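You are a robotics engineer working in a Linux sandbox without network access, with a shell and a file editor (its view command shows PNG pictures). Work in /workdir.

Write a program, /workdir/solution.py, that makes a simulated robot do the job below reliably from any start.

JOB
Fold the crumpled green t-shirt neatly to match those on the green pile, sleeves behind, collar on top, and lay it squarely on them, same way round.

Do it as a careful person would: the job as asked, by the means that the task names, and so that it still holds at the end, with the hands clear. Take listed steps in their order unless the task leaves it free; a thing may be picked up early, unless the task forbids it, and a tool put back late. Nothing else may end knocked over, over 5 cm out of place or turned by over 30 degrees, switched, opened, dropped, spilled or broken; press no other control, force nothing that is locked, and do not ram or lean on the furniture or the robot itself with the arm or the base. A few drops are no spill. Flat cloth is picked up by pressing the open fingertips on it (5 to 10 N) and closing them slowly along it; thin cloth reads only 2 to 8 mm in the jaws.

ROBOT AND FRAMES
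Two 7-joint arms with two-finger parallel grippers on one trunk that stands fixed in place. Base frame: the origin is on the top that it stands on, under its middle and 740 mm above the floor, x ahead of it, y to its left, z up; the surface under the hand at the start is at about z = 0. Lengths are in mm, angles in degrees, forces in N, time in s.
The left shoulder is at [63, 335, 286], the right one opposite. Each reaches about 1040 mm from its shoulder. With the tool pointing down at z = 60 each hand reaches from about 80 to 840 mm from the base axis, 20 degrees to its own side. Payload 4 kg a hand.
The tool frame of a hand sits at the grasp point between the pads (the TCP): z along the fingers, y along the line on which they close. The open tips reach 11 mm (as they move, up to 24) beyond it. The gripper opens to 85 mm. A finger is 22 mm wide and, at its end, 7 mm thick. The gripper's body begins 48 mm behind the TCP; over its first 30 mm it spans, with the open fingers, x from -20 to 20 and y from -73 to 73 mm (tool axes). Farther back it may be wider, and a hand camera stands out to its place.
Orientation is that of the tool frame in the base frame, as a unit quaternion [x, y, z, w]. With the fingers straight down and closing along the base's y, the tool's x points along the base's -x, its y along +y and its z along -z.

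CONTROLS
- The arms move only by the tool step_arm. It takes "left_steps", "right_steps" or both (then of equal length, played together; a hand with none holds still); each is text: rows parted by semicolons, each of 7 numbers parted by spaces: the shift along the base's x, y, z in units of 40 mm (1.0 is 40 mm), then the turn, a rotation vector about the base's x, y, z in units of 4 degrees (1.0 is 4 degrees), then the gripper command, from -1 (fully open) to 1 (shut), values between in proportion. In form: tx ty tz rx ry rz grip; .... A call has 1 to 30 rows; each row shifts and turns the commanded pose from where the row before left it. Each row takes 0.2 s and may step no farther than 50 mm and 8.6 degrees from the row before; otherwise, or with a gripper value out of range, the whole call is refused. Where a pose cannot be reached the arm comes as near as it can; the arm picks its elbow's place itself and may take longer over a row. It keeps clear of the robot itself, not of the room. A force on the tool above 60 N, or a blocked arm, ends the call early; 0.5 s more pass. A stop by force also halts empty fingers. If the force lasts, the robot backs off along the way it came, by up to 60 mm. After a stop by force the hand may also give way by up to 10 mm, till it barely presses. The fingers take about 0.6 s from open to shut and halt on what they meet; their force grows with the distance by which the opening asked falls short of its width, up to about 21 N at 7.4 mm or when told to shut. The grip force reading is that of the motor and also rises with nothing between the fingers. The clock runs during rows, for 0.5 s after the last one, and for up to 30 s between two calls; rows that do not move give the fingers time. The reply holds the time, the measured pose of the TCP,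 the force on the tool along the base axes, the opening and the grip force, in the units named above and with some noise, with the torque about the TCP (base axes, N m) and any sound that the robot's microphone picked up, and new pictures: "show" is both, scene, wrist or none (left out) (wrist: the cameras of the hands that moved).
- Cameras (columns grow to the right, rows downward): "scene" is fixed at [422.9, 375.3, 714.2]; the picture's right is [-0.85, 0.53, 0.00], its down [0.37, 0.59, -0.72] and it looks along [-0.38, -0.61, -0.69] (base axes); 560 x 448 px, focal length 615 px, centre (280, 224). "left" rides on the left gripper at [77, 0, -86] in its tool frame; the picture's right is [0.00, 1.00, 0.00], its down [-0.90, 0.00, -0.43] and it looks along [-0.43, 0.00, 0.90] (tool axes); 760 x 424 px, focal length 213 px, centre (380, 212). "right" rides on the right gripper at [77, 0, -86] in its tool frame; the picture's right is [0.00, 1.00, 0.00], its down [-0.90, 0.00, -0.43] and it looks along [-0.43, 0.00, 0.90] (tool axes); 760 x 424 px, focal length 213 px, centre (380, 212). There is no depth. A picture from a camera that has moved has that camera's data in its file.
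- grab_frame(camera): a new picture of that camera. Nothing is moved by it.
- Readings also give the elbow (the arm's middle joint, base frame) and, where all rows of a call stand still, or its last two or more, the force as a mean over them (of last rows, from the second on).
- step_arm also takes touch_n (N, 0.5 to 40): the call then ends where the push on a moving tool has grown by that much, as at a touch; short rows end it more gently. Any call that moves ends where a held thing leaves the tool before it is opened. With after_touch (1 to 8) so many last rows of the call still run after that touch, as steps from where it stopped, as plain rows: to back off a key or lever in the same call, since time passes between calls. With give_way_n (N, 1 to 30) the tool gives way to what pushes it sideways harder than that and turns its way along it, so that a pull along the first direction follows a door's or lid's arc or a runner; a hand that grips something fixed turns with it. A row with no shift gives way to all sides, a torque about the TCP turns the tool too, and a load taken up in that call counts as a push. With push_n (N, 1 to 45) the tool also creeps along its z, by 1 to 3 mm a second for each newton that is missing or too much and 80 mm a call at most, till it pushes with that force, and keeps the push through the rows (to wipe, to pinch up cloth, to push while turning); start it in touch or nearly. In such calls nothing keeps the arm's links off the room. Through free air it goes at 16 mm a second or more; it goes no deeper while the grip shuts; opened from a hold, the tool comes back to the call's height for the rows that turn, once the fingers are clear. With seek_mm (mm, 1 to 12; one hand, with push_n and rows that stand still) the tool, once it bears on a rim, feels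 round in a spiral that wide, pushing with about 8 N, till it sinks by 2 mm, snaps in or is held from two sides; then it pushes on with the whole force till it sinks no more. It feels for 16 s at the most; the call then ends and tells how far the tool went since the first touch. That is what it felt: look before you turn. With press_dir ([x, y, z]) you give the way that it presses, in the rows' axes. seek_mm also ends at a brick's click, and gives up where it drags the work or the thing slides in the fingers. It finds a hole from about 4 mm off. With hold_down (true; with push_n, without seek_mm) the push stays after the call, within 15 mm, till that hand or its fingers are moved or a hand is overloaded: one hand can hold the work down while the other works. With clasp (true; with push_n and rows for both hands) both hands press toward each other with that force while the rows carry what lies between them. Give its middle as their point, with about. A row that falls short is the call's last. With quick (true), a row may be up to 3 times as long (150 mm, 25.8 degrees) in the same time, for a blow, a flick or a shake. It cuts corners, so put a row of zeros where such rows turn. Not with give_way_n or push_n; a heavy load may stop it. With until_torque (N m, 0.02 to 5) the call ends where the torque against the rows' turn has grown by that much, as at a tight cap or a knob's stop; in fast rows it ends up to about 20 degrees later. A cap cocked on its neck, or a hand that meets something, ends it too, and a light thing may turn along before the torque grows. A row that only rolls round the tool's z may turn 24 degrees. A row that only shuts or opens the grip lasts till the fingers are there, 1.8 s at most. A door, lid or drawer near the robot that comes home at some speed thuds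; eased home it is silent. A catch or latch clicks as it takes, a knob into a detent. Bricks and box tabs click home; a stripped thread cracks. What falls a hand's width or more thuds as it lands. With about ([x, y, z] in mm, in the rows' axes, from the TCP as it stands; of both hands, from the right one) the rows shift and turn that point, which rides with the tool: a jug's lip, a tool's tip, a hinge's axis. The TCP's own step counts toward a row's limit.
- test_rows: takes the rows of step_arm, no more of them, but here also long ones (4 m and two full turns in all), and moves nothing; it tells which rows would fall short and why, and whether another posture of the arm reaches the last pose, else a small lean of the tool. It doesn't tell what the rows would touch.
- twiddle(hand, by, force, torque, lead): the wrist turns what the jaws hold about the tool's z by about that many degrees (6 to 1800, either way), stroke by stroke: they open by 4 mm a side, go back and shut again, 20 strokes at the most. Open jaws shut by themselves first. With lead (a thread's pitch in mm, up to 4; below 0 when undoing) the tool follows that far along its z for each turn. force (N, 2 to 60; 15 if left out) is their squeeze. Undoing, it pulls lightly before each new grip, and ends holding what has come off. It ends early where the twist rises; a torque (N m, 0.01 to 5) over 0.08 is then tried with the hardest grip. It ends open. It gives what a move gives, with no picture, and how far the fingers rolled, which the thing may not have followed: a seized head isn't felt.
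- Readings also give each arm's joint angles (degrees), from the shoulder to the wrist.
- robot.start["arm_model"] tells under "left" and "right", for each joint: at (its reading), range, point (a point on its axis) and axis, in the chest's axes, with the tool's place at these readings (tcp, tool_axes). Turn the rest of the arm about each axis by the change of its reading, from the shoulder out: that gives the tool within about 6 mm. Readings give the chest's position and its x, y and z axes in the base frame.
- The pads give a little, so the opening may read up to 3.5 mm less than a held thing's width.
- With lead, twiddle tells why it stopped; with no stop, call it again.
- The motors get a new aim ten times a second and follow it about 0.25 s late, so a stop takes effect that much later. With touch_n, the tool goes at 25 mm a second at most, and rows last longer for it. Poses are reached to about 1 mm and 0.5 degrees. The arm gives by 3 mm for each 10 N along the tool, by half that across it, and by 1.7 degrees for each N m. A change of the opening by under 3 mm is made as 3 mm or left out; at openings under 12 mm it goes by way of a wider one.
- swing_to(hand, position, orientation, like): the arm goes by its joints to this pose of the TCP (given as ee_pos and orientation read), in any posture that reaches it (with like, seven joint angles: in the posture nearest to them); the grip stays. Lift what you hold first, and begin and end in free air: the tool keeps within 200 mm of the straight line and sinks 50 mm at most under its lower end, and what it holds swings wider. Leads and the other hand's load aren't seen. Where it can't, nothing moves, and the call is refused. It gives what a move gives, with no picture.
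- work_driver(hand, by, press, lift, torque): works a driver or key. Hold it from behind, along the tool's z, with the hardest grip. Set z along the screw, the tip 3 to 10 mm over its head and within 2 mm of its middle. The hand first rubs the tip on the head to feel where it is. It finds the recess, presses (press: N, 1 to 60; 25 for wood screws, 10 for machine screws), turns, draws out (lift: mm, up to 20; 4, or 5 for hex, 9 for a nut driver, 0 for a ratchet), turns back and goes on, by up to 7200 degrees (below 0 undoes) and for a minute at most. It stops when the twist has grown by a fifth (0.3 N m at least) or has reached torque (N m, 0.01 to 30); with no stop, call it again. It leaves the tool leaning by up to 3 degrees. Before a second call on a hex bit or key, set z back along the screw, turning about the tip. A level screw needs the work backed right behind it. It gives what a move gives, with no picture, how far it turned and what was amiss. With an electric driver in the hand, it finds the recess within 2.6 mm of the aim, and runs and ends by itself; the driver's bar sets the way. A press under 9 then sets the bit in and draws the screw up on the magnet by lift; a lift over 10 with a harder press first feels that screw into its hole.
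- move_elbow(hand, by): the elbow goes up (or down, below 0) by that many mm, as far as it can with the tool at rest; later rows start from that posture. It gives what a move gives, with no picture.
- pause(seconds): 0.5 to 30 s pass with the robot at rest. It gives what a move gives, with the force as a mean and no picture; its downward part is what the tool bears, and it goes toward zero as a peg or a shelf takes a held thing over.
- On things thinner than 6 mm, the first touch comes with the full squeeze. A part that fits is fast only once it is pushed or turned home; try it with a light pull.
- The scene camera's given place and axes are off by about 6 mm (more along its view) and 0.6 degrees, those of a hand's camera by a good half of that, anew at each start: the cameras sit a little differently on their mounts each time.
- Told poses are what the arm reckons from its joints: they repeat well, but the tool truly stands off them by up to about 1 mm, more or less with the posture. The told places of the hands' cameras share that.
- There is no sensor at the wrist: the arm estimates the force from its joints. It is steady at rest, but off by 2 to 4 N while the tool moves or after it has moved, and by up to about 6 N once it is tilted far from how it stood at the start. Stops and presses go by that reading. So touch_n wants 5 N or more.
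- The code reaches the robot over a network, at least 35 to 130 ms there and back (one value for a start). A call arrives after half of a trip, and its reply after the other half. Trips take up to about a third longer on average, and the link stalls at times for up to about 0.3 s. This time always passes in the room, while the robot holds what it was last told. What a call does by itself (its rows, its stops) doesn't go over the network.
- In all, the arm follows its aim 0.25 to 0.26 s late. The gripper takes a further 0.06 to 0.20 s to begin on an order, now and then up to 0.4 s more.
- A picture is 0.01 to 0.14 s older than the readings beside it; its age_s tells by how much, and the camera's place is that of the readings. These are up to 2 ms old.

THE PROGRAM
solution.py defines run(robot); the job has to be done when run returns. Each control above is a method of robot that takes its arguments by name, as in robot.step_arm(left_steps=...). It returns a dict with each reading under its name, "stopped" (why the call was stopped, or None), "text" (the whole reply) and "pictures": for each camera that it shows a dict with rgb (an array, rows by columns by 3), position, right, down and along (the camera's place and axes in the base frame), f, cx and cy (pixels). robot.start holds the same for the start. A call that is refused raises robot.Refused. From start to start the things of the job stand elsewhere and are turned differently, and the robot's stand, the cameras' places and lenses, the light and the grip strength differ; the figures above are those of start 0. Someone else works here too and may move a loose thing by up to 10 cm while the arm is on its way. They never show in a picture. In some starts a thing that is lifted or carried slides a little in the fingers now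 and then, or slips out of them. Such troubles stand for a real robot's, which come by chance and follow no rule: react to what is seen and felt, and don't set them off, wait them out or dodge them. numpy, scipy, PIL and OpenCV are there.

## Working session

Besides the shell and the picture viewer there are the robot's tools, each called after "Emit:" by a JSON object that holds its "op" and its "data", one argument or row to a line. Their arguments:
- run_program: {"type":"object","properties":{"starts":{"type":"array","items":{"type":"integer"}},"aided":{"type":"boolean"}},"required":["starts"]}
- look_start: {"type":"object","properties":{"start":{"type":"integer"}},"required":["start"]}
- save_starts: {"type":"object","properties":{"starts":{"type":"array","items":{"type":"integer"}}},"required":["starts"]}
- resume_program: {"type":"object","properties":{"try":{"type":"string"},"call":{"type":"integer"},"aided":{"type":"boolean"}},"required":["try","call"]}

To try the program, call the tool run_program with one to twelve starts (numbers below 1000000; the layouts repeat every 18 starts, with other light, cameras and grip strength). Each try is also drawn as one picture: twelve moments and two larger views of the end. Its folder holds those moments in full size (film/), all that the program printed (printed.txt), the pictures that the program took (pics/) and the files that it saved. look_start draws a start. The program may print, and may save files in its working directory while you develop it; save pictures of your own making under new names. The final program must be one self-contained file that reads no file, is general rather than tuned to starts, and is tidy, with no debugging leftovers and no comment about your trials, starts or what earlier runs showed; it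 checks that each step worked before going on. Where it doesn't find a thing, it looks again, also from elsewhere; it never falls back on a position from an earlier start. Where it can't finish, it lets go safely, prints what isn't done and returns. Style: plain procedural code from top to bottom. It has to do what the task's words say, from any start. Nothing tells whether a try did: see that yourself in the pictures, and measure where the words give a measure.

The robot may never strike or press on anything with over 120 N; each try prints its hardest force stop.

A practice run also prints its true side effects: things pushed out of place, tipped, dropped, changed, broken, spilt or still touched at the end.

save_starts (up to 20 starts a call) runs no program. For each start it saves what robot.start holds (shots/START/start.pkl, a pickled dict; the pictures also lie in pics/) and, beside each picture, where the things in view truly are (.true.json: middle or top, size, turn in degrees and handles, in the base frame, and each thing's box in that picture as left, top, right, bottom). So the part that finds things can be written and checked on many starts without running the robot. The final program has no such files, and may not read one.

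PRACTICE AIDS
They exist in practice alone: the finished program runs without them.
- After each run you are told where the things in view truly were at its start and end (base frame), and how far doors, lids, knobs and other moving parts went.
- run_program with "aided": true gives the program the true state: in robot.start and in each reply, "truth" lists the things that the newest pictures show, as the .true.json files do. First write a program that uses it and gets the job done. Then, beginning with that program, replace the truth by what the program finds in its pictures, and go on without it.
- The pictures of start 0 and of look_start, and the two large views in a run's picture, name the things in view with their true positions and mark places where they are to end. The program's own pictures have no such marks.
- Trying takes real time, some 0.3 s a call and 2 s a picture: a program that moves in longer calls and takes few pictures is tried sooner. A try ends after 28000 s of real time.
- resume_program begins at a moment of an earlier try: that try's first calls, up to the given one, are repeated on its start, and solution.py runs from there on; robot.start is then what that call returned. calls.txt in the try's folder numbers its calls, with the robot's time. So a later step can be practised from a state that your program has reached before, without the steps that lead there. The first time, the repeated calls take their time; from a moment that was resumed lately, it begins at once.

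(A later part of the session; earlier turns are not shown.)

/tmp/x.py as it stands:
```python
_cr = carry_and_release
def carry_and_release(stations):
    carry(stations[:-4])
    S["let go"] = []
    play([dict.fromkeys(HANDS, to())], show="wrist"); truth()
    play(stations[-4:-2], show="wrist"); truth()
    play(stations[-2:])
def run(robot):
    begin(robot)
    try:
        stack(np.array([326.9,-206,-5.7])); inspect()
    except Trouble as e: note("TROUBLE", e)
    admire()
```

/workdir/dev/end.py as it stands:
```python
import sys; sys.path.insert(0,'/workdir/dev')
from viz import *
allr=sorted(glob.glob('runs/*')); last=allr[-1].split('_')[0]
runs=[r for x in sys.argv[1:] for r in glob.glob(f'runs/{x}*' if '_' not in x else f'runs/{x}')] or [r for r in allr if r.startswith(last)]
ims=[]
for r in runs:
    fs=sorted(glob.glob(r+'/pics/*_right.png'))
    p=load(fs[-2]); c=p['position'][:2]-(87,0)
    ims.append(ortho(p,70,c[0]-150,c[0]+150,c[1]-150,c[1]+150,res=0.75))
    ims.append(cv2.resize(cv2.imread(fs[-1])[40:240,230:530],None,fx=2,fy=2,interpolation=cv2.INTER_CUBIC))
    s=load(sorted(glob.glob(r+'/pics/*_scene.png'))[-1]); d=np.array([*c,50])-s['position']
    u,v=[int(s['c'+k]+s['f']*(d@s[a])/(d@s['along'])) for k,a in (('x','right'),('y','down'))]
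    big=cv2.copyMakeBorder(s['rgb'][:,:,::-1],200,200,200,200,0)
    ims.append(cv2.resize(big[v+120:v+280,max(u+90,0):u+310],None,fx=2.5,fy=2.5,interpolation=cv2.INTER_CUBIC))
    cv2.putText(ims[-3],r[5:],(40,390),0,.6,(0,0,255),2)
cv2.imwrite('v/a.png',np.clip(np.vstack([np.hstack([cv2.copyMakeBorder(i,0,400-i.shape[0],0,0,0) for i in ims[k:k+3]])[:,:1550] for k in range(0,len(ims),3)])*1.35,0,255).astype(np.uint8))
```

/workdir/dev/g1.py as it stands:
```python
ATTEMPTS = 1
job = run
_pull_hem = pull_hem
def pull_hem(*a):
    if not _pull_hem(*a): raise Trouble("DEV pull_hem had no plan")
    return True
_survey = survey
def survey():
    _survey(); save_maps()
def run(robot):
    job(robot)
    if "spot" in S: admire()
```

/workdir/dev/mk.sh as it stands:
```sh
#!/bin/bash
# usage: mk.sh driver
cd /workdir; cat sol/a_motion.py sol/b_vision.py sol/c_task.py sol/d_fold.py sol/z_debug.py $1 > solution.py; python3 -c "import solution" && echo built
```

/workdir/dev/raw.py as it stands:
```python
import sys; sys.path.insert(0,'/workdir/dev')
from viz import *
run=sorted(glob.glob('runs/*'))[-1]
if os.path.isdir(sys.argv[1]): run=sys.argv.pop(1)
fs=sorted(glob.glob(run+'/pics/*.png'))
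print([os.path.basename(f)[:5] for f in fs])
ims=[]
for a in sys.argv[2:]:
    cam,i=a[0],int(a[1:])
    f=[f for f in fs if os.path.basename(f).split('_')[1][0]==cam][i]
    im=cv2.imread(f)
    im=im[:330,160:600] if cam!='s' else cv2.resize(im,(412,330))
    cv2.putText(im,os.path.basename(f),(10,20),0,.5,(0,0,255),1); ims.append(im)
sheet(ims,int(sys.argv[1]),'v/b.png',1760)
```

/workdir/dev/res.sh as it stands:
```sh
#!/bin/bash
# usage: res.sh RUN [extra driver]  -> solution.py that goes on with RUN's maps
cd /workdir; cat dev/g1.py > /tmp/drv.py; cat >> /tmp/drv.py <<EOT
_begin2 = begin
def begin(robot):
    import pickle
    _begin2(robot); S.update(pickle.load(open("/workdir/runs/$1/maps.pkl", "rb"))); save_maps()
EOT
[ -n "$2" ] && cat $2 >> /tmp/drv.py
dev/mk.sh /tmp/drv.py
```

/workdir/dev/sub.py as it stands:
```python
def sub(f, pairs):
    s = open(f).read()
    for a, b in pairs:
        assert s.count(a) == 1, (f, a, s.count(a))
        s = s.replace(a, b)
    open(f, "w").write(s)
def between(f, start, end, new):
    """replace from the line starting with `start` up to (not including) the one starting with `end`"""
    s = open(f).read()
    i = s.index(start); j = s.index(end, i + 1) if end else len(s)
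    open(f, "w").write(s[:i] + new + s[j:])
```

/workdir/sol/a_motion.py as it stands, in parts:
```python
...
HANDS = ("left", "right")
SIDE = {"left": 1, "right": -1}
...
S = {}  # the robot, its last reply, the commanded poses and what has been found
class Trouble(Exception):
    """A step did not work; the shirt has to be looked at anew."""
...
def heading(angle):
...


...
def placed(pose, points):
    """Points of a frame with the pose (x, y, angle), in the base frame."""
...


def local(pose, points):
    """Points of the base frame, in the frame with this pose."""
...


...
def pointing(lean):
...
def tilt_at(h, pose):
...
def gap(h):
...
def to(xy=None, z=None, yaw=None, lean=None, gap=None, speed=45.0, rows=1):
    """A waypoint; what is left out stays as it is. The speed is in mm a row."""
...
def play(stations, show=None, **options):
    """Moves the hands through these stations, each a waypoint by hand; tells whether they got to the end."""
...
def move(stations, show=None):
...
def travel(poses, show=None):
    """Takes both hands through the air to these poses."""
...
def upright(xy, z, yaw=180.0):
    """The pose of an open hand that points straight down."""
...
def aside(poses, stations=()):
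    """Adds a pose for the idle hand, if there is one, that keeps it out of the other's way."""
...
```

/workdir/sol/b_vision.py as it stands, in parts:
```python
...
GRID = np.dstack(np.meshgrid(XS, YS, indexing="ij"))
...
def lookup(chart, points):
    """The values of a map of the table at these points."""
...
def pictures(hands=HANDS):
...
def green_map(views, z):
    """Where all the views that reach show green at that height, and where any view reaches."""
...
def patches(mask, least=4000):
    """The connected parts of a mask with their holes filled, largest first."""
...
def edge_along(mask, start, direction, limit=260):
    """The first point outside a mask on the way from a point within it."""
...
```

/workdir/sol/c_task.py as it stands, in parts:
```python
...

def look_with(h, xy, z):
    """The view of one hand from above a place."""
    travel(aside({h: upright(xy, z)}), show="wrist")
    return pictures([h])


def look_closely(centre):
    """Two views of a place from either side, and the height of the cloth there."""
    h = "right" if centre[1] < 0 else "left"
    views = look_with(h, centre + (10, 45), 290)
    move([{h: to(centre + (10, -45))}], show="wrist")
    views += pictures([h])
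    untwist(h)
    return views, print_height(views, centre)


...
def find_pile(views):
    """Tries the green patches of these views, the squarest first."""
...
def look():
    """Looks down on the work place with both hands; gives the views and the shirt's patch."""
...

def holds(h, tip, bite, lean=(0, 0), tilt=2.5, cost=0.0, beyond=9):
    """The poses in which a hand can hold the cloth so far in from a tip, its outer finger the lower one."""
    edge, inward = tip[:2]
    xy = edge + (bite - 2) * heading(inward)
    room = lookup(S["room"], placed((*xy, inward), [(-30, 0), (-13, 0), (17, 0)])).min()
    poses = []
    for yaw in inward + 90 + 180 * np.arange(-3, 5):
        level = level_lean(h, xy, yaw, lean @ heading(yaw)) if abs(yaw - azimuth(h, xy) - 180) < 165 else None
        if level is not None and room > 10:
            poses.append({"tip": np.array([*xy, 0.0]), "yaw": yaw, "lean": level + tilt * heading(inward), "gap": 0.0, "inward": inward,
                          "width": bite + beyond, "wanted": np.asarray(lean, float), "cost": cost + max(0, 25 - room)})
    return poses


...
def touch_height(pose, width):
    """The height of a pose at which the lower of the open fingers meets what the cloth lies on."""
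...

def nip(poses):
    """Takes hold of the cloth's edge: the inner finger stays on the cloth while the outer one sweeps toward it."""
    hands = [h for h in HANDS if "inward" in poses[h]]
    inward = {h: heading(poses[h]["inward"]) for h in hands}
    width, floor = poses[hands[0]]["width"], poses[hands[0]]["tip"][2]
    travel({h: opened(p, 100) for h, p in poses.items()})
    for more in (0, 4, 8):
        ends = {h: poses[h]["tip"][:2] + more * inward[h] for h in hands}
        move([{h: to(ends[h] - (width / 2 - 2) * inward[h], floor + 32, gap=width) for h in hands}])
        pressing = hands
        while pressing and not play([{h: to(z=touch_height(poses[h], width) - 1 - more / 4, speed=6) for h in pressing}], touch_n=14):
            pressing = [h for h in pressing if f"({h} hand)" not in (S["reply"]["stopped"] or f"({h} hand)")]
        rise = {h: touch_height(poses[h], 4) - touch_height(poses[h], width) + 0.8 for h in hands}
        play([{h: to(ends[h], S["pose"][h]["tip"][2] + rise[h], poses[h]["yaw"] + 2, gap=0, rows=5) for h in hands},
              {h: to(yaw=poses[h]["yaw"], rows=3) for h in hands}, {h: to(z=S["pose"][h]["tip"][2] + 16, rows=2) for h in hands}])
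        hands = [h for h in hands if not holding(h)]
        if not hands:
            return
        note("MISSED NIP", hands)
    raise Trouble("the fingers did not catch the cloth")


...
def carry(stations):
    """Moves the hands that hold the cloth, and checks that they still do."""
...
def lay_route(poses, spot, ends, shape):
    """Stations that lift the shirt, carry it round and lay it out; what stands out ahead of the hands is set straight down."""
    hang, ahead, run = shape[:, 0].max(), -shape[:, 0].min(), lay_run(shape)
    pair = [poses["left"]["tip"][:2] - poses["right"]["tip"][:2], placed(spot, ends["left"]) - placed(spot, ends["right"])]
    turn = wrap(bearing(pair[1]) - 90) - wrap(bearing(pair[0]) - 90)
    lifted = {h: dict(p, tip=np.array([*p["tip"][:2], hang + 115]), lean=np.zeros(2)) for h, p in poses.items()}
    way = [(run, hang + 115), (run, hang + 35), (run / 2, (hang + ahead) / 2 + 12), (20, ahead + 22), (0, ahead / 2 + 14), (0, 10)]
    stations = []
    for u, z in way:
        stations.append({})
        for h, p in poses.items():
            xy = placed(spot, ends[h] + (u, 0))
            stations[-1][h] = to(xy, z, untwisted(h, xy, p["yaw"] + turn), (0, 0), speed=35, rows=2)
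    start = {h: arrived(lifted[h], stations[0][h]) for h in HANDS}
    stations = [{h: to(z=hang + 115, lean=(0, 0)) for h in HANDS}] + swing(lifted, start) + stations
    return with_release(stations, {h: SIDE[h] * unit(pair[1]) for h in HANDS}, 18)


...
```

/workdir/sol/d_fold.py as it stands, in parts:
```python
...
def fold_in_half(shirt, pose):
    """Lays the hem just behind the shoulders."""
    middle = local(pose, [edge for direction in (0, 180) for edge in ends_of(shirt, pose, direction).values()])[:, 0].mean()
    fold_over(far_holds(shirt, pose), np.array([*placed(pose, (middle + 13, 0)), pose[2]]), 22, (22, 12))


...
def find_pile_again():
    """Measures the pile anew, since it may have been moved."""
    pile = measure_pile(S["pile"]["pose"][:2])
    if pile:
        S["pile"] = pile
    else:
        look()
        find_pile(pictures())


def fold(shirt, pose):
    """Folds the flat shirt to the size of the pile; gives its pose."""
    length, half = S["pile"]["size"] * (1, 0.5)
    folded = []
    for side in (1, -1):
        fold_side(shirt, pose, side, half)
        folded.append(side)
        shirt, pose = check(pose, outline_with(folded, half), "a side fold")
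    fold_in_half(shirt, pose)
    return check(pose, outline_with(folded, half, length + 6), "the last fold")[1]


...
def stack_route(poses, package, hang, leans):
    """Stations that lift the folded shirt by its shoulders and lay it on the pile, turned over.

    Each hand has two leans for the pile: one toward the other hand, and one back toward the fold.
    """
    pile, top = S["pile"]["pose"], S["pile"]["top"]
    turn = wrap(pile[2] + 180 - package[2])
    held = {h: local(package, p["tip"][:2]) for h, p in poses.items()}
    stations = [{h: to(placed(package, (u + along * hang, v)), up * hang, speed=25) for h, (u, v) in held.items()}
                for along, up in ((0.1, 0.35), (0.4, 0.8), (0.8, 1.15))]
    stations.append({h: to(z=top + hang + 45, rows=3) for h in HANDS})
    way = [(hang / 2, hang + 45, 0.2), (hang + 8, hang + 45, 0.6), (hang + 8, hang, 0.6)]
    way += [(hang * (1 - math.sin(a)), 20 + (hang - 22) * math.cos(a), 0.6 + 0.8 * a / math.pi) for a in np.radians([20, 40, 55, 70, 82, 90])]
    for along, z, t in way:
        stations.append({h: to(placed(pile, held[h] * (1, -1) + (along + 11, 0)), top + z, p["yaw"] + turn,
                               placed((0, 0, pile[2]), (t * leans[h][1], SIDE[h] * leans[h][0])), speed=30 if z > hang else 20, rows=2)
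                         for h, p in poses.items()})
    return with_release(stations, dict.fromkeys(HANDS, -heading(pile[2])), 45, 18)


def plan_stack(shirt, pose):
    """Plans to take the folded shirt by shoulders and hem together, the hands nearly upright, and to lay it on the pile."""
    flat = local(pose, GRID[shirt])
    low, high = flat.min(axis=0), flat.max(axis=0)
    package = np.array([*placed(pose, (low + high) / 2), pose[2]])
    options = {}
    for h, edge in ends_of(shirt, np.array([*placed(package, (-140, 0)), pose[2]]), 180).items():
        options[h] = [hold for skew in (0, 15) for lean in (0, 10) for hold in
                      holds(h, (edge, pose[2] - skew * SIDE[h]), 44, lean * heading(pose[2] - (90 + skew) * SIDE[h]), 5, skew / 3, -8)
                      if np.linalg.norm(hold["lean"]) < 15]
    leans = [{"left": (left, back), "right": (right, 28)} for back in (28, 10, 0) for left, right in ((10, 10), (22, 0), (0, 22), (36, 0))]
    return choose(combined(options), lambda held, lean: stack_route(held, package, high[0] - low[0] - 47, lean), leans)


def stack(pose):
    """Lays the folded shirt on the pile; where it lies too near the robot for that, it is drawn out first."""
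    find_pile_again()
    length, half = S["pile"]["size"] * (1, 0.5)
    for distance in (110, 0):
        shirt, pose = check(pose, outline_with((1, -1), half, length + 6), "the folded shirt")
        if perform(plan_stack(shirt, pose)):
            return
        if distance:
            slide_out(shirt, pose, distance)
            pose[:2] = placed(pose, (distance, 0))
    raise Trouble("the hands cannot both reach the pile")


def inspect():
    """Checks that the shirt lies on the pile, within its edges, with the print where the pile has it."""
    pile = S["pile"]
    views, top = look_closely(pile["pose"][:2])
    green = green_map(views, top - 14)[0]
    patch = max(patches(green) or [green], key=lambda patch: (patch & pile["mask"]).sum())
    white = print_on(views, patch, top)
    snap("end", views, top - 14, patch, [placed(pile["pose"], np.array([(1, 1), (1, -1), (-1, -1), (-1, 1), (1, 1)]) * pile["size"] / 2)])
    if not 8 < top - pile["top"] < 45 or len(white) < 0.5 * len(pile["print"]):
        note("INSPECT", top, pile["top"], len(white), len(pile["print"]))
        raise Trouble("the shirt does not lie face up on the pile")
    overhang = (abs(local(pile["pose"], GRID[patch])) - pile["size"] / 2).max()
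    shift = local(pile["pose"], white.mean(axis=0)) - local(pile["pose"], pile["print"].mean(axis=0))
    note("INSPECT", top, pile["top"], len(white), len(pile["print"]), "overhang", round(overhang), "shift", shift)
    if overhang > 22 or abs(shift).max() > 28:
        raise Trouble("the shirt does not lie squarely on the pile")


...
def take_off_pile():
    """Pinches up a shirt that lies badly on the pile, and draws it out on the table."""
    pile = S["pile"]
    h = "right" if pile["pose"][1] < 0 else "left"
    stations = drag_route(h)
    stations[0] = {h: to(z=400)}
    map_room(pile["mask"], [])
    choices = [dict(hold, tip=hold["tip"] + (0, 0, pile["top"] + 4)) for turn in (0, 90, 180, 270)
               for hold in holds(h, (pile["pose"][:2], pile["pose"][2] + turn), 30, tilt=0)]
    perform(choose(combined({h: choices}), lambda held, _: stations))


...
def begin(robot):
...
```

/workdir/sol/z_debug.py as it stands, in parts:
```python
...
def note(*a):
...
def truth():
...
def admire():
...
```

View /workdir/v/a.png

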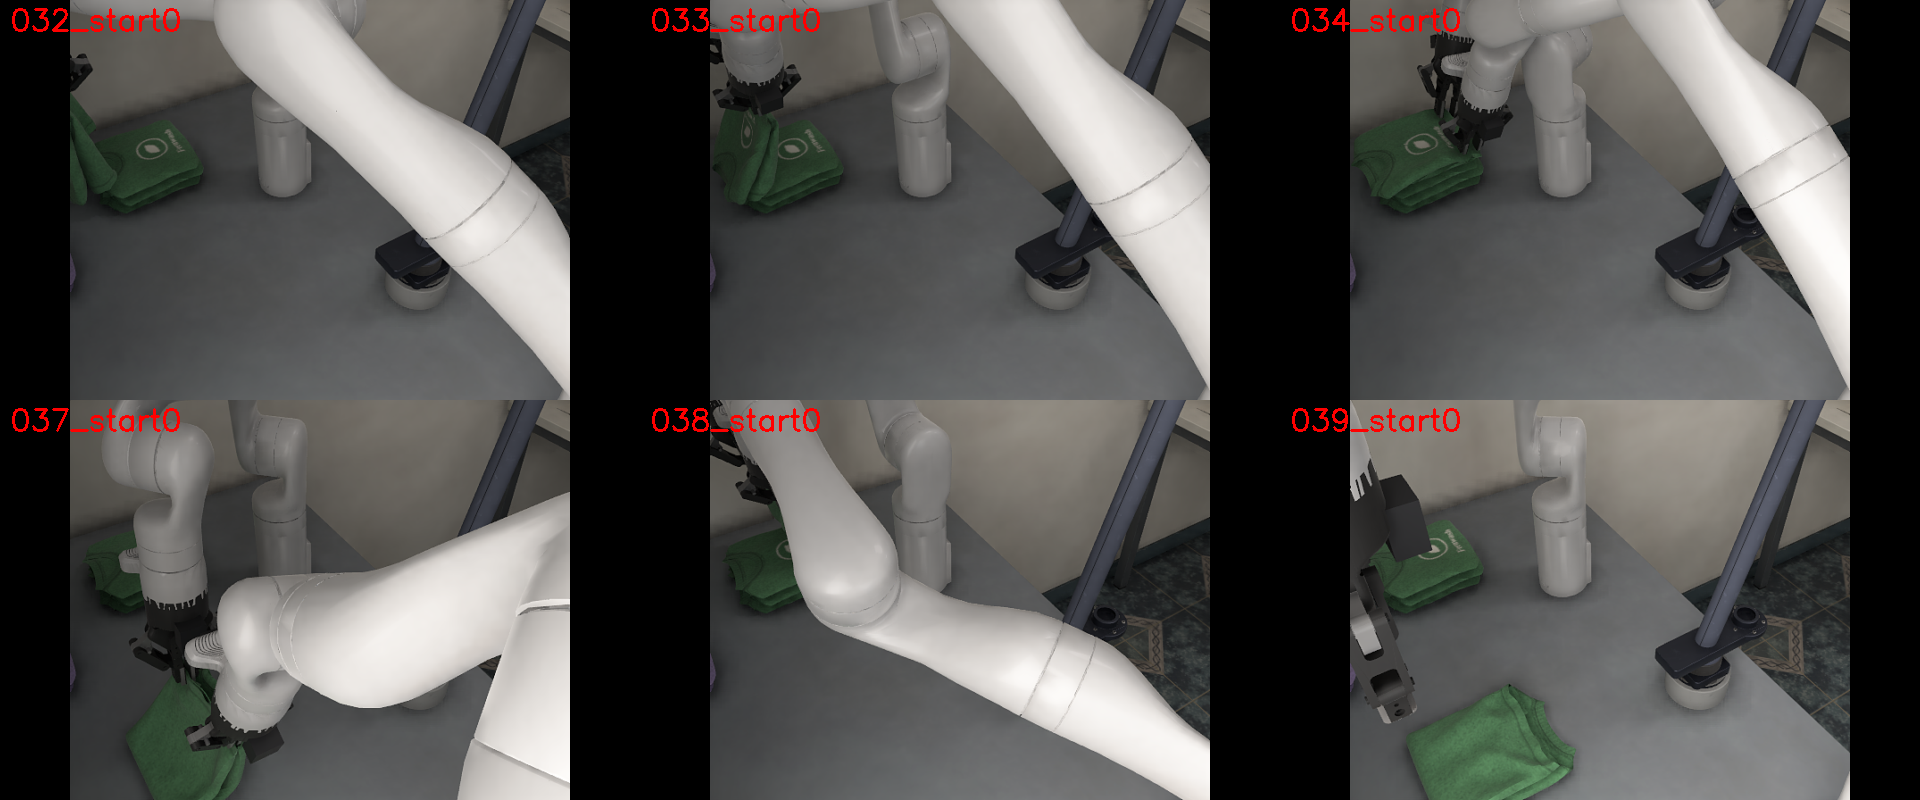

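```bash
cd /workdir; python3 - <<'E'
import sys; sys.path.insert(0,'dev')
from sub import *
sub('sol/d_fold.py',[('''    pile, top = S["pile"]["pose"], S["pile"]["top"]
    turn''','''    pile, top = S["pile"]["pose"], S["pile height"]
    turn'''),
('''20 + (hang - 22) * math.cos(a)''','''17 + (hang - 19) * math.cos(a)'''),
('''        stations.append({h: to(placed(pile, held[h] * (1, -1) + (along + 11, 0)), top + z, p["yaw"] + turn,
                               placed((0, 0, pile[2]), (t * leans[h][1], SIDE[h] * leans[h][0])), speed=30 if z > hang else 20, rows=2)
                         for h, p in poses.items()})
''','''        stations.append({})
        for h, p in poses.items():
            xy = placed(pile, held[h] * (1, -1) + (along + 4, 0))
            lean = placed((0, 0, pile[2]), (t * leans[h][1], SIDE[h] * leans[h][0]))
            edge = 11 * abs(pointing(tilt_at(h, {"tip": np.array([*xy, top + z]), "lean": lean})) @ (*heading(pile[2] + 90), 0))
            stations[-1][h] = to(xy, top + z + edge, p["yaw"] + turn, lean, speed=30 if z > hang else 20, rows=2)
'''),
('''        look()
        find_pile(pictures())
''','''        look()
        find_pile(pictures())
    S["pile height"] = felt_height(S["pile"]["pose"][:2], S["pile"]["top"])
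'''),
('''    h = "right" if pile["pose"][1] < 0 else "left"
''','''    h = nearer_hand(pile["pose"])
'''),
('''    overhang = (abs(local(pile["pose"], GRID[patch])) - pile["size"] / 2).max()
''','''    flat = local(pile["pose"], GRID[patch])
    overhang = max((abs(flat) - pile["size"] / 2).max(), (np.ptp(flat, axis=0) - pile["size"]).max())
''')])
sub('sol/c_task.py',[('''def nip(poses):''','''def felt_height(xy, guess):
    """The height at which the fingers touch the cloth at a place."""
    h = nearer_hand(xy)
    travel(aside({h: dict(upright(xy, guess + 50), gap=40)}))
    move([{h: to(z=guess + 18)}])
    if play([{h: to(z=guess - 25, speed=5)}], touch_n=6):
        raise Trouble("the fingers did not touch the pile")
    height = S["pose"][h]["tip"][2] - touch_height(dict(S["pose"][h], tip=np.zeros(3)), 40)
    move([{h: to(z=guess + 120, lean=(0, 0))}])
    note("felt", height, guess)
    return height


def nip(poses):'''),
('''def look_with(h, xy, z):''','''def nearer_hand(xy):
    return "right" if xy[1] < 0 else "left"


def look_with(h, xy, z):'''),
('''    h = "right" if centre[1] < 0 else "left"
''','''    h = nearer_hand(centre)
''')])
E
cat > dev/x_grip.py <<'E'
def run(robot):
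    begin(robot)
    views = pictures()
    shirt = max(patches(green_map(views, 4)[0]), key=lambda p: lookup(p, np.array([430, -210])))
    pose = np.array([326.9,-206.4,-5.5])
    poses = {}
    for h in HANDS:
        v, bite, beyond, tilt = PAR[h]
        edge = edge_along(shirt, placed(pose, (100, v * SIDE[h])), heading(pose[2] + 180), 300)
        poses[h] = [p for p in holds(h, (edge, pose[2]), bite, 10 * heading(pose[2] - 90 * SIDE[h]), tilt, 0, beyond) if abs(p["yaw"] - 85) < 20][0]
        note(h, PAR[h], edge)
    nip(poses)
    base = {h: S["pose"][h]["tip"].copy() for h in HANDS}
    note("GAPS", gap("left"), gap("right"))
    move([{h: to(base[h][:2] + (30, 0), 85, speed=20) for h in HANDS}], show="both"); truth()
E
cat > dev/xg.sh <<'E'
#!/bin/bash
# usage: xg.sh "v,bite,beyond,tilt"
cd /workdir; (cat dev/x_grip.py; echo "PAR = dict.fromkeys(HANDS, ($1))") > /tmp/x.py; dev/res.sh 047_start4 /tmp/x.py
E
chmod +x dev/xg.sh; dev/xg.sh 62,46,9,5
```

```text
built
```

Emit:
{"op": "resume_program", "data": {
  "try": "047_start4",
  "call": 103,
  "aided": true
}}

```text
start 4: the program ran to its end; ended at 297 s after 5 calls; force stops 0; side effects: tee is still touched; picture: runs/049_start4/film.png
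truly, at the start (base frame, mm): green t-shirt middle [207.0, -274.0, 22.0], its own corners (two of the hem, then the upper outer ends) [[143.0, -309.0, 17.0], [152.0, -278.0, 2.0], [205.0, -303.0, 1.0], [174.0, -163.0, 1.0]], the middle of its top edge [245.0, -265.0, 4.0], 23% lying open; folded green t-shirt middle [284.0, -632.0, 51.0], turned -90.0 degrees; folded green t-shirt middle [279.0, -631.0, 30.0], turned -89.0 degrees; folded green t-shirt middle [285.0, -637.0, 10.0], turned -91.0 degrees; folded purple t-shirt middle [554.0, -496.0, 30.0], turned -89.0 degrees; folded purple t-shirt middle [560.0, -502.0, 10.0], turned -91.0 degrees; peg basket middle [575.0, 60.0, 25.0], turned -90.0 degrees
truly, at the end (base frame, mm): green t-shirt middle [457.0, -213.0, 36.0], its own corners (two of the hem, then the upper outer ends) [[417.0, -173.0, 93.0], [405.0, -263.0, 103.0], [446.0, -178.0, 35.0], [429.0, -240.0, 50.0]], the middle of its top edge [403.0, -215.0, 81.0], 20% lying open; peg basket middle [575.0, 60.0, 25.0], turned -90.0 degrees; folded purple t-shirt middle [554.0, -496.0, 30.0], turned -89.0 degrees; folded purple t-shirt middle [560.0, -502.0, 10.0], turned -91.0 degrees; folded green t-shirt middle [284.0, -632.0, 51.0], turned -90.0 degrees; guest tray middle [305.0, 280.0, 13.0], turned -90.0 degrees
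```

```bash
cd /workdir; r=$(ls runs | tail -1); sed 's/  */ /g; s/ e [^|]*|/ |/g' runs/$r/log.txt | cut -c1-200; python3 dev/raw.py 3 l-1 r-1 s-1
```

```text
left (62, 46, 9, 5) [ 348.8 -146.2]
right (62, 46, 9, 5) [ 332.9 -269.3]
 #1 [6s t=290.2] l [ 367. -148. 100.] y84 l[ 4. -10.] g55.3 F[-1. -0. 0.] | r [ 350. -271. 99.] y85 l[ 6. 10.] g54.7 F[ 0. -1. 1.] |
 #2 [9s t=291.2] l [ 368. -148. 32.] y84 l[ 4. -10.] g55.3 F[-0. -0. 1.] | r [ 350. -271. 32.] y85 l[ 6. 10.] g54.7 F[-1. 1. -0.] |
 #3 [17s t=293.1] l [ 367. -149. 2.] y85 l[ 5. -11.] g55.6 F[-2. 1. 6.] | r [ 352. -270. 1.] y85 l[ 6. 10.] g55.6 F[-1. -1. 5.] |
 #4 [35s t=295.6] l [ 392. -151. 16.] y85 l[ 4. -11.] g6.0 F[-1. -1. -2.] | r [ 377. -273. 15.] y85 l[ 6. 10.] g7.7 F[-0. 2. -1.] |
GAPS 6.0 7.7
 #5 [45s t=297.0] l [ 422. -150. 85.] y85 l[ 4. -11.] g5.3 F[-2. -2. 0.] | r [ 407. -273. 85.] y85 l[ 6. 10.] g7.7 F[ 0. 3. -2.] |
 truth [[417, -173, 93], [405, -263, 103], [446, -178, 35], [429, -240, 50]] neck [403.0, -215.0, 82.0] open 0.2 top 106.0
['141_l', '141_r', '146_l', '146_r', '146_s']
```

View /workdir/v/b.png

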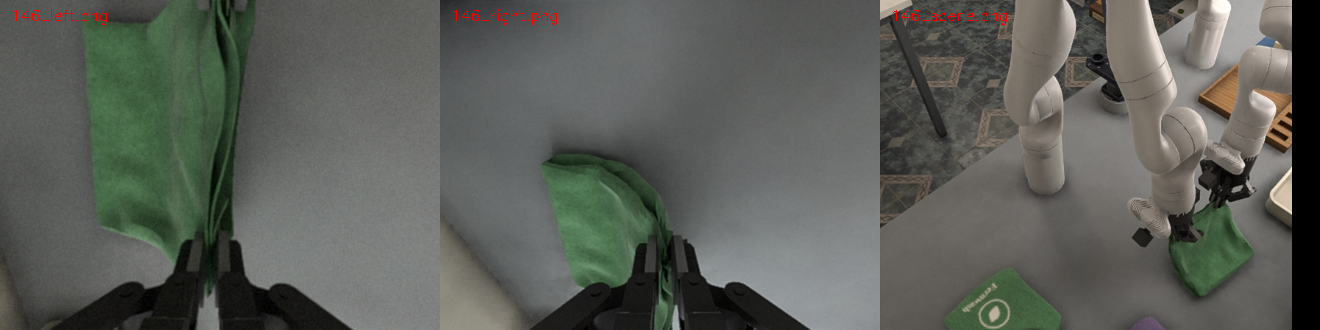

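```bash
cd /workdir; dev/xg.sh 62,46,9,2
```

```text
built
```

Emit:
{"op": "resume_program", "data": {
  "try": "047_start4",
  "call": 103,
  "aided": true
}}

```text
start 4: the program ran to its end; ended at 297 s after 5 calls; force stops 0; side effects: tee is still touched; picture: runs/050_start4/film.png
truly, at the start (base frame, mm): green t-shirt middle [207.0, -274.0, 22.0], its own corners (two of the hem, then the upper outer ends) [[143.0, -309.0, 17.0], [152.0, -278.0, 2.0], [205.0, -303.0, 1.0], [174.0, -163.0, 1.0]], the middle of its top edge [245.0, -265.0, 4.0], 23% lying open; folded green t-shirt middle [284.0, -632.0, 51.0], turned -90.0 degrees; folded green t-shirt middle [279.0, -631.0, 30.0], turned -89.0 degrees; folded green t-shirt middle [285.0, -637.0, 10.0], turned -91.0 degrees; folded purple t-shirt middle [554.0, -496.0, 30.0], turned -89.0 degrees; folded purple t-shirt middle [560.0, -502.0, 10.0], turned -91.0 degrees; peg basket middle [575.0, 60.0, 25.0], turned -90.0 degrees
truly, at the end (base frame, mm): green t-shirt middle [456.0, -213.0, 36.0], its own corners (two of the hem, then the upper outer ends) [[412.0, -170.0, 92.0], [408.0, -265.0, 101.0], [445.0, -179.0, 35.0], [427.0, -240.0, 47.0]], the middle of its top edge [402.0, -220.0, 89.0], 21% lying open; peg basket middle [575.0, 60.0, 25.0], turned -90.0 degrees; folded purple t-shirt middle [554.0, -496.0, 30.0], turned -89.0 degrees; folded purple t-shirt middle [560.0, -502.0, 10.0], turned -91.0 degrees; folded green t-shirt middle [284.0, -632.0, 51.0], turned -90.0 degrees; guest tray middle [305.0, 280.0, 13.0], turned -90.0 degrees
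```

```bash
cd /workdir; dev/xg.sh 58,56,12,5
```

```text
built
```

Emit:
{"op": "resume_program", "data": {
  "try": "047_start4",
  "call": 103,
  "aided": true
}}

```text
start 4: the program ran to its end; ended at 297 s after 5 calls; force stops 0; side effects: tee is still touched; picture: runs/051_start4/film.png
truly, at the start (base frame, mm): green t-shirt middle [207.0, -274.0, 22.0], its own corners (two of the hem, then the upper outer ends) [[143.0, -309.0, 17.0], [152.0, -278.0, 2.0], [205.0, -303.0, 1.0], [174.0, -163.0, 1.0]], the middle of its top edge [245.0, -265.0, 4.0], 23% lying open; folded green t-shirt middle [284.0, -632.0, 51.0], turned -90.0 degrees; folded green t-shirt middle [279.0, -631.0, 30.0], turned -89.0 degrees; folded green t-shirt middle [285.0, -637.0, 10.0], turned -91.0 degrees; folded purple t-shirt middle [554.0, -496.0, 30.0], turned -89.0 degrees; folded purple t-shirt middle [560.0, -502.0, 10.0], turned -91.0 degrees; peg basket middle [575.0, 60.0, 25.0], turned -90.0 degrees
truly, at the end (base frame, mm): green t-shirt middle [456.0, -211.0, 39.0], its own corners (two of the hem, then the upper outer ends) [[418.0, -176.0, 89.0], [412.0, -260.0, 105.0], [446.0, -176.0, 39.0], [431.0, -238.0, 53.0]], the middle of its top edge [408.0, -213.0, 94.0], 19% lying open; peg basket middle [575.0, 60.0, 25.0], turned -90.0 degrees; folded purple t-shirt middle [554.0, -496.0, 30.0], turned -89.0 degrees; folded green t-shirt middle [284.0, -632.0, 51.0], turned -90.0 degrees
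```

```bash
cd /workdir; dev/xg.sh 62,38,9,8
```

```text
built
```

Emit:
{"op": "resume_program", "data": {
  "try": "047_start4",
  "call": 103,
  "aided": true
}}

```text
start 4: the program ran to its end; ended at 297 s after 5 calls; force stops 0; side effects: tee is still touched; picture: runs/052_start4/film.png
truly, at the start (base frame, mm): green t-shirt middle [207.0, -274.0, 22.0], its own corners (two of the hem, then the upper outer ends) [[143.0, -309.0, 17.0], [152.0, -278.0, 2.0], [205.0, -303.0, 1.0], [174.0, -163.0, 1.0]], the middle of its top edge [245.0, -265.0, 4.0], 23% lying open; folded green t-shirt middle [284.0, -632.0, 51.0], turned -90.0 degrees; folded green t-shirt middle [279.0, -631.0, 30.0], turned -89.0 degrees; folded green t-shirt middle [285.0, -637.0, 10.0], turned -91.0 degrees; folded purple t-shirt middle [554.0, -496.0, 30.0], turned -89.0 degrees; folded purple t-shirt middle [560.0, -502.0, 10.0], turned -91.0 degrees; peg basket middle [575.0, 60.0, 25.0], turned -90.0 degrees
truly, at the end (base frame, mm): green t-shirt middle [459.0, -211.0, 32.0], its own corners (two of the hem, then the upper outer ends) [[410.0, -173.0, 93.0], [398.0, -264.0, 91.0], [448.0, -177.0, 30.0], [429.0, -240.0, 38.0]], the middle of its top edge [397.0, -216.0, 83.0], 22% lying open; peg basket middle [575.0, 60.0, 25.0], turned -90.0 degrees; folded purple t-shirt middle [554.0, -496.0, 30.0], turned -89.0 degrees; folded purple t-shirt middle [560.0, -502.0, 10.0], turned -91.0 degrees; folded green t-shirt middle [284.0, -632.0, 51.0], turned -90.0 degrees; guest tray middle [305.0, 280.0, 13.0], turned -90.0 degrees
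```

```bash
cd /workdir; for r in $(ls runs | tail -3); do sed 's/  */ /g; s/ e [^|]*|/ |/g' runs/$r/log.txt | cut -c1-200 | grep -v "#[12] "; done; python3 - <<'E'
import cv2,glob,numpy as np
rs=sorted(glob.glob('runs/*'))[-3:]
cv2.imwrite('v/b.png',np.vstack([np.hstack([cv2.imread(sorted(glob.glob(r+f'/pics/*_{c}.png'))[-1])[:330,200:560] for r in rs]) for c in ('left','right')]))
E
```

```text
left (62, 46, 9, 2) [ 348.8 -146.2]
right (62, 46, 9, 2) [ 332.9 -269.3]
 #3 [16s t=293.4] l [ 369. -149. 2.] y85 l[ 2. -10.] g56.8 F[ 0. -1. 6.] | r [ 354. -271. 1.] y85 l[ 4. 10.] g56.8 F[ 0. 0. 10.] |
 #4 [33s t=296.0] l [ 392. -152. 13.] y85 l[ 1. -10.] g6.0 F[-2. 0. -0.] | r [ 377. -273. 13.] y85 l[ 3. 10.] g7.1 F[-1. 1. 2.] |
GAPS 6.0 7.1
 #5 [42s t=297.3] l [ 423. -150. 85.] y85 l[ 1. -10.] g6.0 F[-2. -1. -0.] | r [ 407. -273. 84.] y85 l[ 3. 10.] g6.5 F[ 1. 1. -1.] |
 truth [[412, -170, 92], [408, -265, 101], [445, -179, 35], [426, -240, 47]] neck [402.0, -220.0, 89.0] open 0.21 top 105.0
left (58, 56, 12, 5) [ 344.9 -149.9]
right (58, 56, 12, 5) [ 330.8 -265. ]
 #3 [16s t=293.2] l [ 367. -153. -1.] y85 l[ 5. -10.] g68.9 F[-0. -0. 2.] | r [ 353. -267. -2.] y85 l[ 6. 10.] g68.9 F[-1. -1. 4.] |
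 #4 [35s t=295.8] l [ 398. -155. 13.] y84 l[ 4. -10.] g6.8 F[-2. -0. 0.] | r [ 385. -270. 13.] y85 l[ 6. 10.] g8.0 F[-0. 1. 1.] |
GAPS 6.8 8.0
 #5 [44s t=297.2] l [ 428. -155. 85.] y84 l[ 4. -10.] g6.5 F[-2. -2. 0.] | r [ 414. -269. 85.] y85 l[ 6. 10.] g7.7 F[-1. 3. -1.] |
 truth [[418, -176, 89], [412, -260, 105], [446, -176, 39], [431, -238, 53]] neck [408.0, -213.0, 94.0] open 0.19 top 114.0
left (62, 38, 9, 8) [ 348.8 -146.2]
right (62, 38, 9, 8) [ 332.9 -269.3]
 #3 [15s t=292.9] l [ 363. -148. 3.] y85 l[ 7. -11.] g47.3 F[-2. -0. 4.] | r [ 348. -271. 4.] y85 l[5. 9.] g47.3 F[-1. 0. 4.] |
 #4 [37s t=296.0] l [ 384. -149. 17.] y85 l[ 7. -11.] g6.0 F[-0. -1. -1.] | r [ 369. -272. 17.] y85 l[9. 9.] g4.1 F[-1. 2. -1.] |
GAPS 6.0 4.1
 #5 [46s t=297.4] l [ 415. -150. 84.] y85 l[ 7. -11.] g6.0 F[-0. 1. -1.] | r [ 399. -273. 85.] y85 l[9. 9.] g4.1 F[ 1. 1. -1.] |
 truth [[410, -173, 93], [398, -264, 92], [448, -177, 30], [429, -240, 38]] neck [397.0, -216.0, 83.0] open 0.22 top 100.0
```

View /workdir/v/b.png

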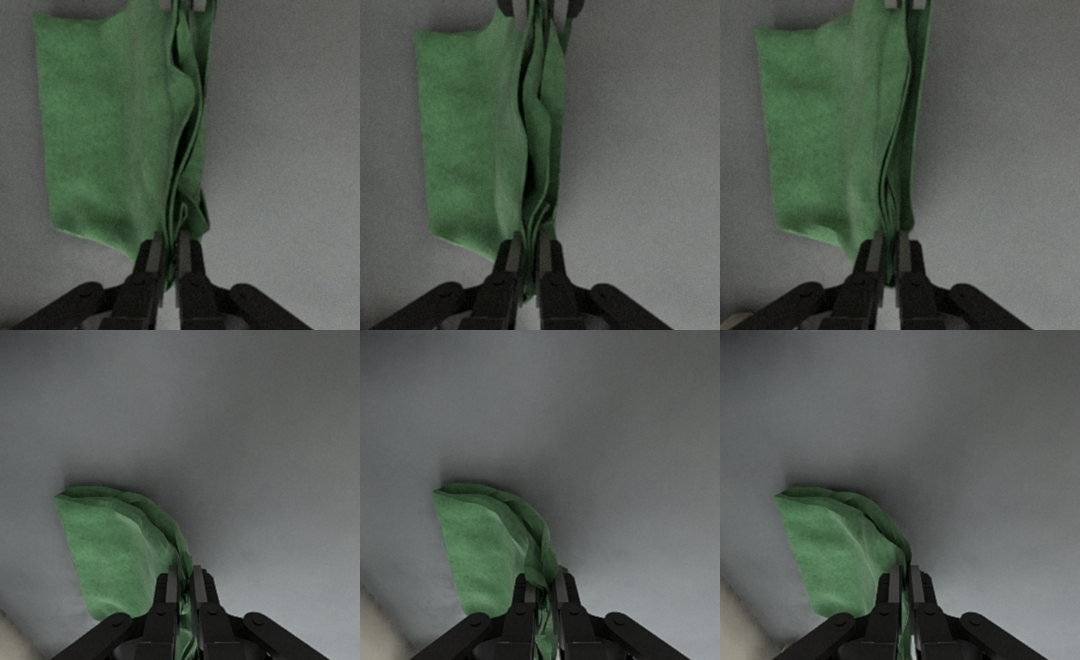

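```bash
cd /workdir; python3 - <<'E'
import sys; sys.path.insert(0,'dev')
from sub import *
sub('sol/d_fold.py',[('''44, lean * heading(pose[2] - (90 + skew) * SIDE[h]), 5, skew / 3, -8)''','''44, lean * heading(pose[2] - (90 + skew) * SIDE[h]), 4, skew / 3)''')])
sub('sol/c_task.py',[(''', cost=0.0, beyond=9):''',''', cost=0.0):'''),('bite + beyond','bite + 9')])
E
cat > dev/x_stack.py <<'E'
_cr = carry_and_release
def carry_and_release(stations):
    carry(stations[:-4])
    S["let go"] = []
    play([dict.fromkeys(HANDS, to())], show="wrist"); truth()
    play(stations[-4:-2], show="wrist"); truth()
    play(stations[-2:])
def run(robot):
    begin(robot)
    try:
        stack(np.array([326.9,-206,-5.7])); inspect()
    except Trouble as e: note("TROUBLE", e)
    admire()
E
dev/res.sh 047_start4 dev/x_stack.py
```

```text
built
```

Emit:
{"op": "resume_program", "data": {
  "try": "047_start4",
  "call": 103,
  "aided": true
}}

```text
start 4: the program ran to its end; ended at 347 s after 21 calls; force stops 0; side effects: none; picture: runs/053_start4/film.png
truly, at the start (base frame, mm): green t-shirt middle [207.0, -274.0, 22.0], its own corners (two of the hem, then the upper outer ends) [[143.0, -309.0, 17.0], [152.0, -278.0, 2.0], [205.0, -303.0, 1.0], [174.0, -163.0, 1.0]], the middle of its top edge [245.0, -265.0, 4.0], 23% lying open; folded green t-shirt middle [284.0, -632.0, 51.0], turned -90.0 degrees; folded green t-shirt middle [279.0, -631.0, 30.0], turned -89.0 degrees; folded green t-shirt middle [285.0, -637.0, 10.0], turned -91.0 degrees; folded purple t-shirt middle [554.0, -496.0, 30.0], turned -89.0 degrees; folded purple t-shirt middle [560.0, -502.0, 10.0], turned -91.0 degrees; peg basket middle [575.0, 60.0, 25.0], turned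 -90.0 degrees
truly, at the end (base frame, mm): green t-shirt middle [263.0, -638.0, 74.0], its own corners (two of the hem, then the upper outer ends) [[348.0, -603.0, 81.0], [351.0, -683.0, 82.0], [261.0, -606.0, 72.0], [275.0, -673.0, 78.0]], the middle of its top edge [347.0, -645.0, 74.0], 27% lying open; folded green t-shirt middle [284.0, -632.0, 51.0], turned -90.0 degrees; folded green t-shirt middle [279.0, -631.0, 30.0], turned -89.0 degrees; folded purple t-shirt middle [554.0, -496.0, 30.0], turned -89.0 degrees; folded green t-shirt middle [285.0, -637.0, 10.0], turned -91.0 degrees; folded purple t-shirt middle [560.0, -502.0, 10.0], turned -91.0 degrees; guest tray middle [305.0, 280.0, 13.0], turned -90.0 degrees; guest soap middle [315.0, 492.0, 26.0], turned -94.0 degrees; guest soap middle [225.0, 460.0, 26.0], turned -99.0 degrees; guest soap middle [225.0, 524.0, 26.0], turned -89.0 degrees; guest soap middle [315.0, 556.0, 26.0], turned -84.0 degrees; guest soap middle [225.0, 588.0, 26.0], turned -79.0 degrees
```

```bash
cd /workdir; r=$(ls runs | tail -1); sed 's/  */ /g; s/ e [^|]*|/ |/g' runs/$r/log.txt | cut -c1-200 | tail -28; python3 dev/end.py; python3 dev/raw.py 4 l-4 r-6 l-3 r-5
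```

```text
pile 52 (array([ 277.3, -636.3, -178.5]), array([193.8, 176.9]))
 #3 [11s t=296.8] l [440. 332. 300.] y180 l[-0. 0.] g85.2 F[-1. -1. -0.] | r [ 277. -636. 102.] y180 l[-0. -0.] g39.6 F[-2. 2. 0.] |
 #4 [11s t=297.6] l [440. 332. 300.] y180 l[-0. 0.] g85.2 F[-1. -1. -0.] | r [ 277. -637. 70.] y180 l[-0. -0.] g39.6 F[-0. -1. 0.] |
 #5 [12s t=299.1] l [440. 332. 300.] y180 l[-0. 0.] g85.2 F[-1. -1. -0.] | r [ 277. -637. 58.] y180 l[-0. -0.] g39.6 F[-1. -0. 1.] |
 #6 [14s t=300.2] l [440. 332. 300.] y180 l[-0. 0.] g85.2 F[-1. -0. -0.] | r [ 278. -636. 173.] y180 l[ 0. -0.] g39.6 F[-1. 2. -0.] |
felt 59.4401304516206 52
 #7 [16s t=303.4] l [398. -63. 400.] y180 l[ 0. -0.] g85.2 F[-0. -0. 1.] | r [ 399. -361. 400.] y180 l[0. 0.] g85.2 F[ 0. 0. -0.] |
 truth [[363, -171, 6], [355, -262, 19], [434, -181, 11], [410, -242, 10]] neck [340.0, -212.0, 2.0] open 0.29 top 40.0
CHECK the folded shirt [ 327. -206.4 -5.6] 0.97 0.953 50:-89/96 110:-90/92 180:-91/90 u 4/200
 chosen 22 -6 16 [(84, array([ 3. , -10.3])), (84, array([4.9, 9.6]))]
 #8 [24s t=310.6] l [ 367. -147. 99.] y84 l[ 3. -10.] g52.9 F[-1. 0. -1.] | r [ 349. -268. 100.] y84 l[ 5. 10.] g52.9 F[ 1. -0. 0.] |
 #9 [25s t=311.7] l [ 367. -146. 31.] y84 l[ 3. -10.] g52.9 F[-1. -1. 0.] | r [ 348. -268. 32.] y85 l[5. 9.] g52.9 F[-0. 1. 1.] |
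 #10 [32s t=313.6] l [ 368. -147. 3.] y84 l[ 4. -10.] g53.6 F[-0. -0. 6.] | r [ 349. -268. 2.] y85 l[5. 9.] g53.6 F[-2. -1. 6.] |
 #11 [51s t=316.9] l [ 392. -148. 15.] y85 l[ 3. -10.] g5.6 F[-2. -1. 1.] | r [ 373. -270. 16.] y85 l[ 5. 10.] g5.6 F[0. 2. 0.] |
 #12 [81s t=324.3] l [ 239. -575. 261.] y92 l[ 0. -48.] g5.6 F[-1. -2. -0.] | r [ 252. -698. 254.] y91 l[-5. 0.] g5.6 F[ 2. 2. -1.] |
 #13 [109s t=329.7] l [ 313. -574. 86.] y92 l[-17. -59.] g5.6 F[-2. -2. 0.] | r [ 327. -696. 77.] y92 l[-28. -1.] g4.8 F[ 2. -0. 2.] |
 #14 [115s t=330.4] l [ 313. -574. 86.] y92 l[-17. -59.] g5.6 F[-2. -2. 0.] | r [ 327. -696. 77.] y92 l[-28. -1.] g4.8 F[ 2. -0. 2.] |
 truth [[316, -595, 101], [330, -689, 87], [260, -606, 72], [275, -672, 75]] neck [313.0, -645.0, 91.0] open 0.23 top 108.0
 #15 [127s t=333.0] l [ 358. -572. 88.] y92 l[-14. -63.] g18.4 F[-2. -2. -1.] | r [ 370. -696. 80.] y92 l[-28. -0.] g18.0 F[-0. 0. -0.] |
 truth [[348, -603, 81], [350, -683, 83], [261, -606, 72], [275, -673, 78]] neck [347.0, -645.0, 75.0] open 0.27 top 99.0
 #16 [131s t=335.2] l [ 358. -572. 170.] y92 l[ 3. -51.] g29.9 F[-2. -2. 0.] | r [ 371. -695. 161.] y91 l[-11. -0.] g29.9 F[ 0. 0. -0.] |
 #17 [135s t=340.7] l [339. 333. 300.] y180 l[-0. 0.] g85.2 F[-1. 1. -1.] | r [ 288. -591. 290.] y180 l[-0. 0.] g85.2 F[-0. 0. -1.] |
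 #18 [136s t=342.5] l [339. 332. 300.] y180 l[-0. 0.] g85.2 F[-1. 1. -1.] | r [ 288. -680. 291.] y180 l[-0. 0.] g85.2 F[ 0. -0. 0.] |
print height 82 0.9510918751502786
INSPECT 82 52 481 543 overhang 9 shift [20.4 0.7]
 #19 [139s t=345.4] l [339. 332. 300.] y180 l[-0. 0.] g85.2 F[-1. 1. -1.] | r [ 287. -636. 231.] y180 l[-0. 0.] g85.2 F[-1. 1. 2.] |
 truth [[348, -603, 81], [351, -683, 82], [261, -606, 72], [275, -673, 78]] neck [347.0, -645.0, 74.0] open 0.27 top 99.0
 #20 [141s t=347.0] l [339. 332. 300.] y180 l[-0. 0.] g85.2 F[-1. 0. -1.] | r [ 438. -636. 150.] y180 l[-25. 0.] g85.2 F[ 0. 0. -1.] |
['141_l', '141_r', '142_l', '142_r', '143_r', '149_l', '149_r', '158_l', '158_r', '159_l', '159_r', '162_l', '162_r', '163_r', '164_l', '164_r', '165_r', '165_s']
```

View /workdir/v/a.png

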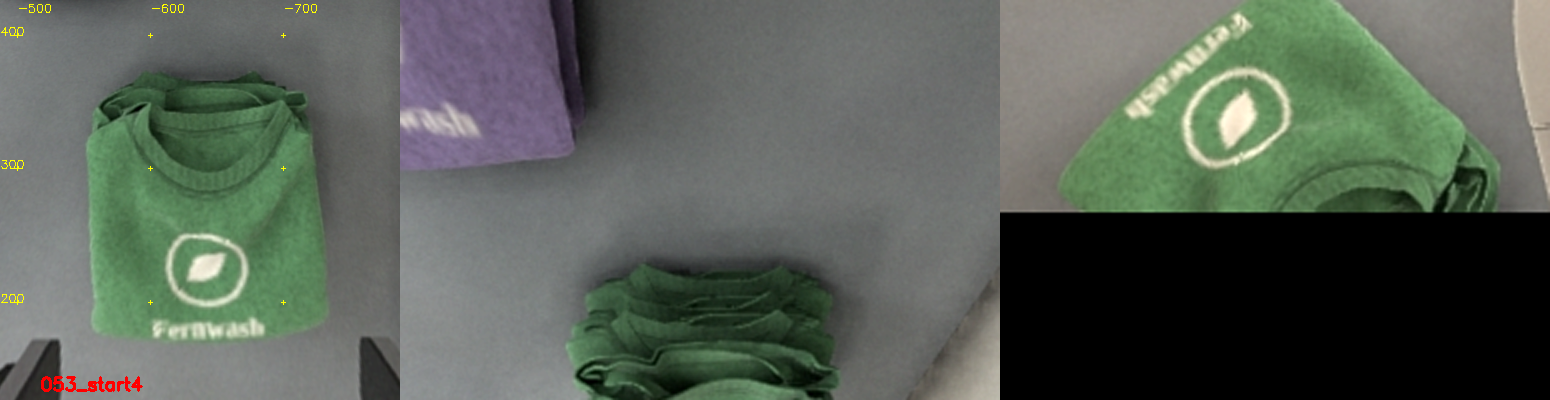

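```bash
cd /workdir; python3 - <<'E'
import sys; sys.path.insert(0,'dev')
from sub import *
sub('sol/d_fold.py',[('''44, lean * heading(pose[2] - (90 + skew) * SIDE[h]), 4, skew / 3)''','''55, lean * heading(pose[2] - (90 + skew) * SIDE[h]), 4, skew / 3)'''),
('middle + 13','middle + 19'),('(along + 4, 0)','(along - 6, 0)'),('high[0] - low[0] - 47','high[0] - low[0] - 58'),
('-heading(pile[2])), 45, 18)','-heading(pile[2])), 55, 18)'),
('''length + 6), "the last fold")''','''length + 12), "the last fold")'''),('''length + 6), "the folded shirt")''','''length + 12), "the folded shirt")''')])
E
dev/mk.sh dev/g1.py; cd dev; timeout 500 python3 t5.py T 2>&1 | tail -30
```

```text
built
== -632 284 spot [ 212. -212.    0.] 26
T   no plan 0 0
== -582 334 spot [ 236. -164.    0.] 17
TTraceback (most recent call last):
  File "/workdir/dev/t5.py", line 21, in <module>
    try: f()
         ~^^
  File "/workdir/dev/t5.py", line 19, in <lambda>
    for name,f in [x for x in (("+",lambda:fold_side(drawn(placed(pose,OUTLINE)),pose,1,88)),("-",lambda:fold_side(drawn(placed(pose,OUTLINE)),pose,-1,88)),("B",lambda:fold_in_half(drawn(placed(pose,outline_with([1,-1],88))),pose)),("T",lambda:perform(plan_stack(*pk(0)))),("S",lambda:slide_out(*pk(0),110)),("U",lambda:perform(plan_stack(*pk(110))))) if x[0] in sys.argv[1]]:
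                                                                                                                                                                                                                                                            ~~~~~~~~~~^^^^^^^^
  File "/workdir/solution.py", line 1309, in plan_stack
    return choose(combined(options), lambda held, lean: stack_route(held, package, high[0] - low[0] - 58, lean), leans)
  File "/workdir/solution.py", line 851, in choose
    stations = route(held, variant)
  File "/workdir/solution.py", line 1309, in <lambda>
    return choose(combined(options), lambda held, lean: stack_route(held, package, high[0] - low[0] - 58, lean), leans)
                                                        ~~~~~~~~~~~^^^^^^^^^^^^^^^^^^^^^^^^^^^^^^^^^^^^^^^^^^^^
  File "/workdir/solution.py", line 1280, in stack_route
    pile, top = S["pile"]["pose"], S["pile height"]
                                   ~^^^^^^^^^^^^^^^
KeyError: 'pile height'
```

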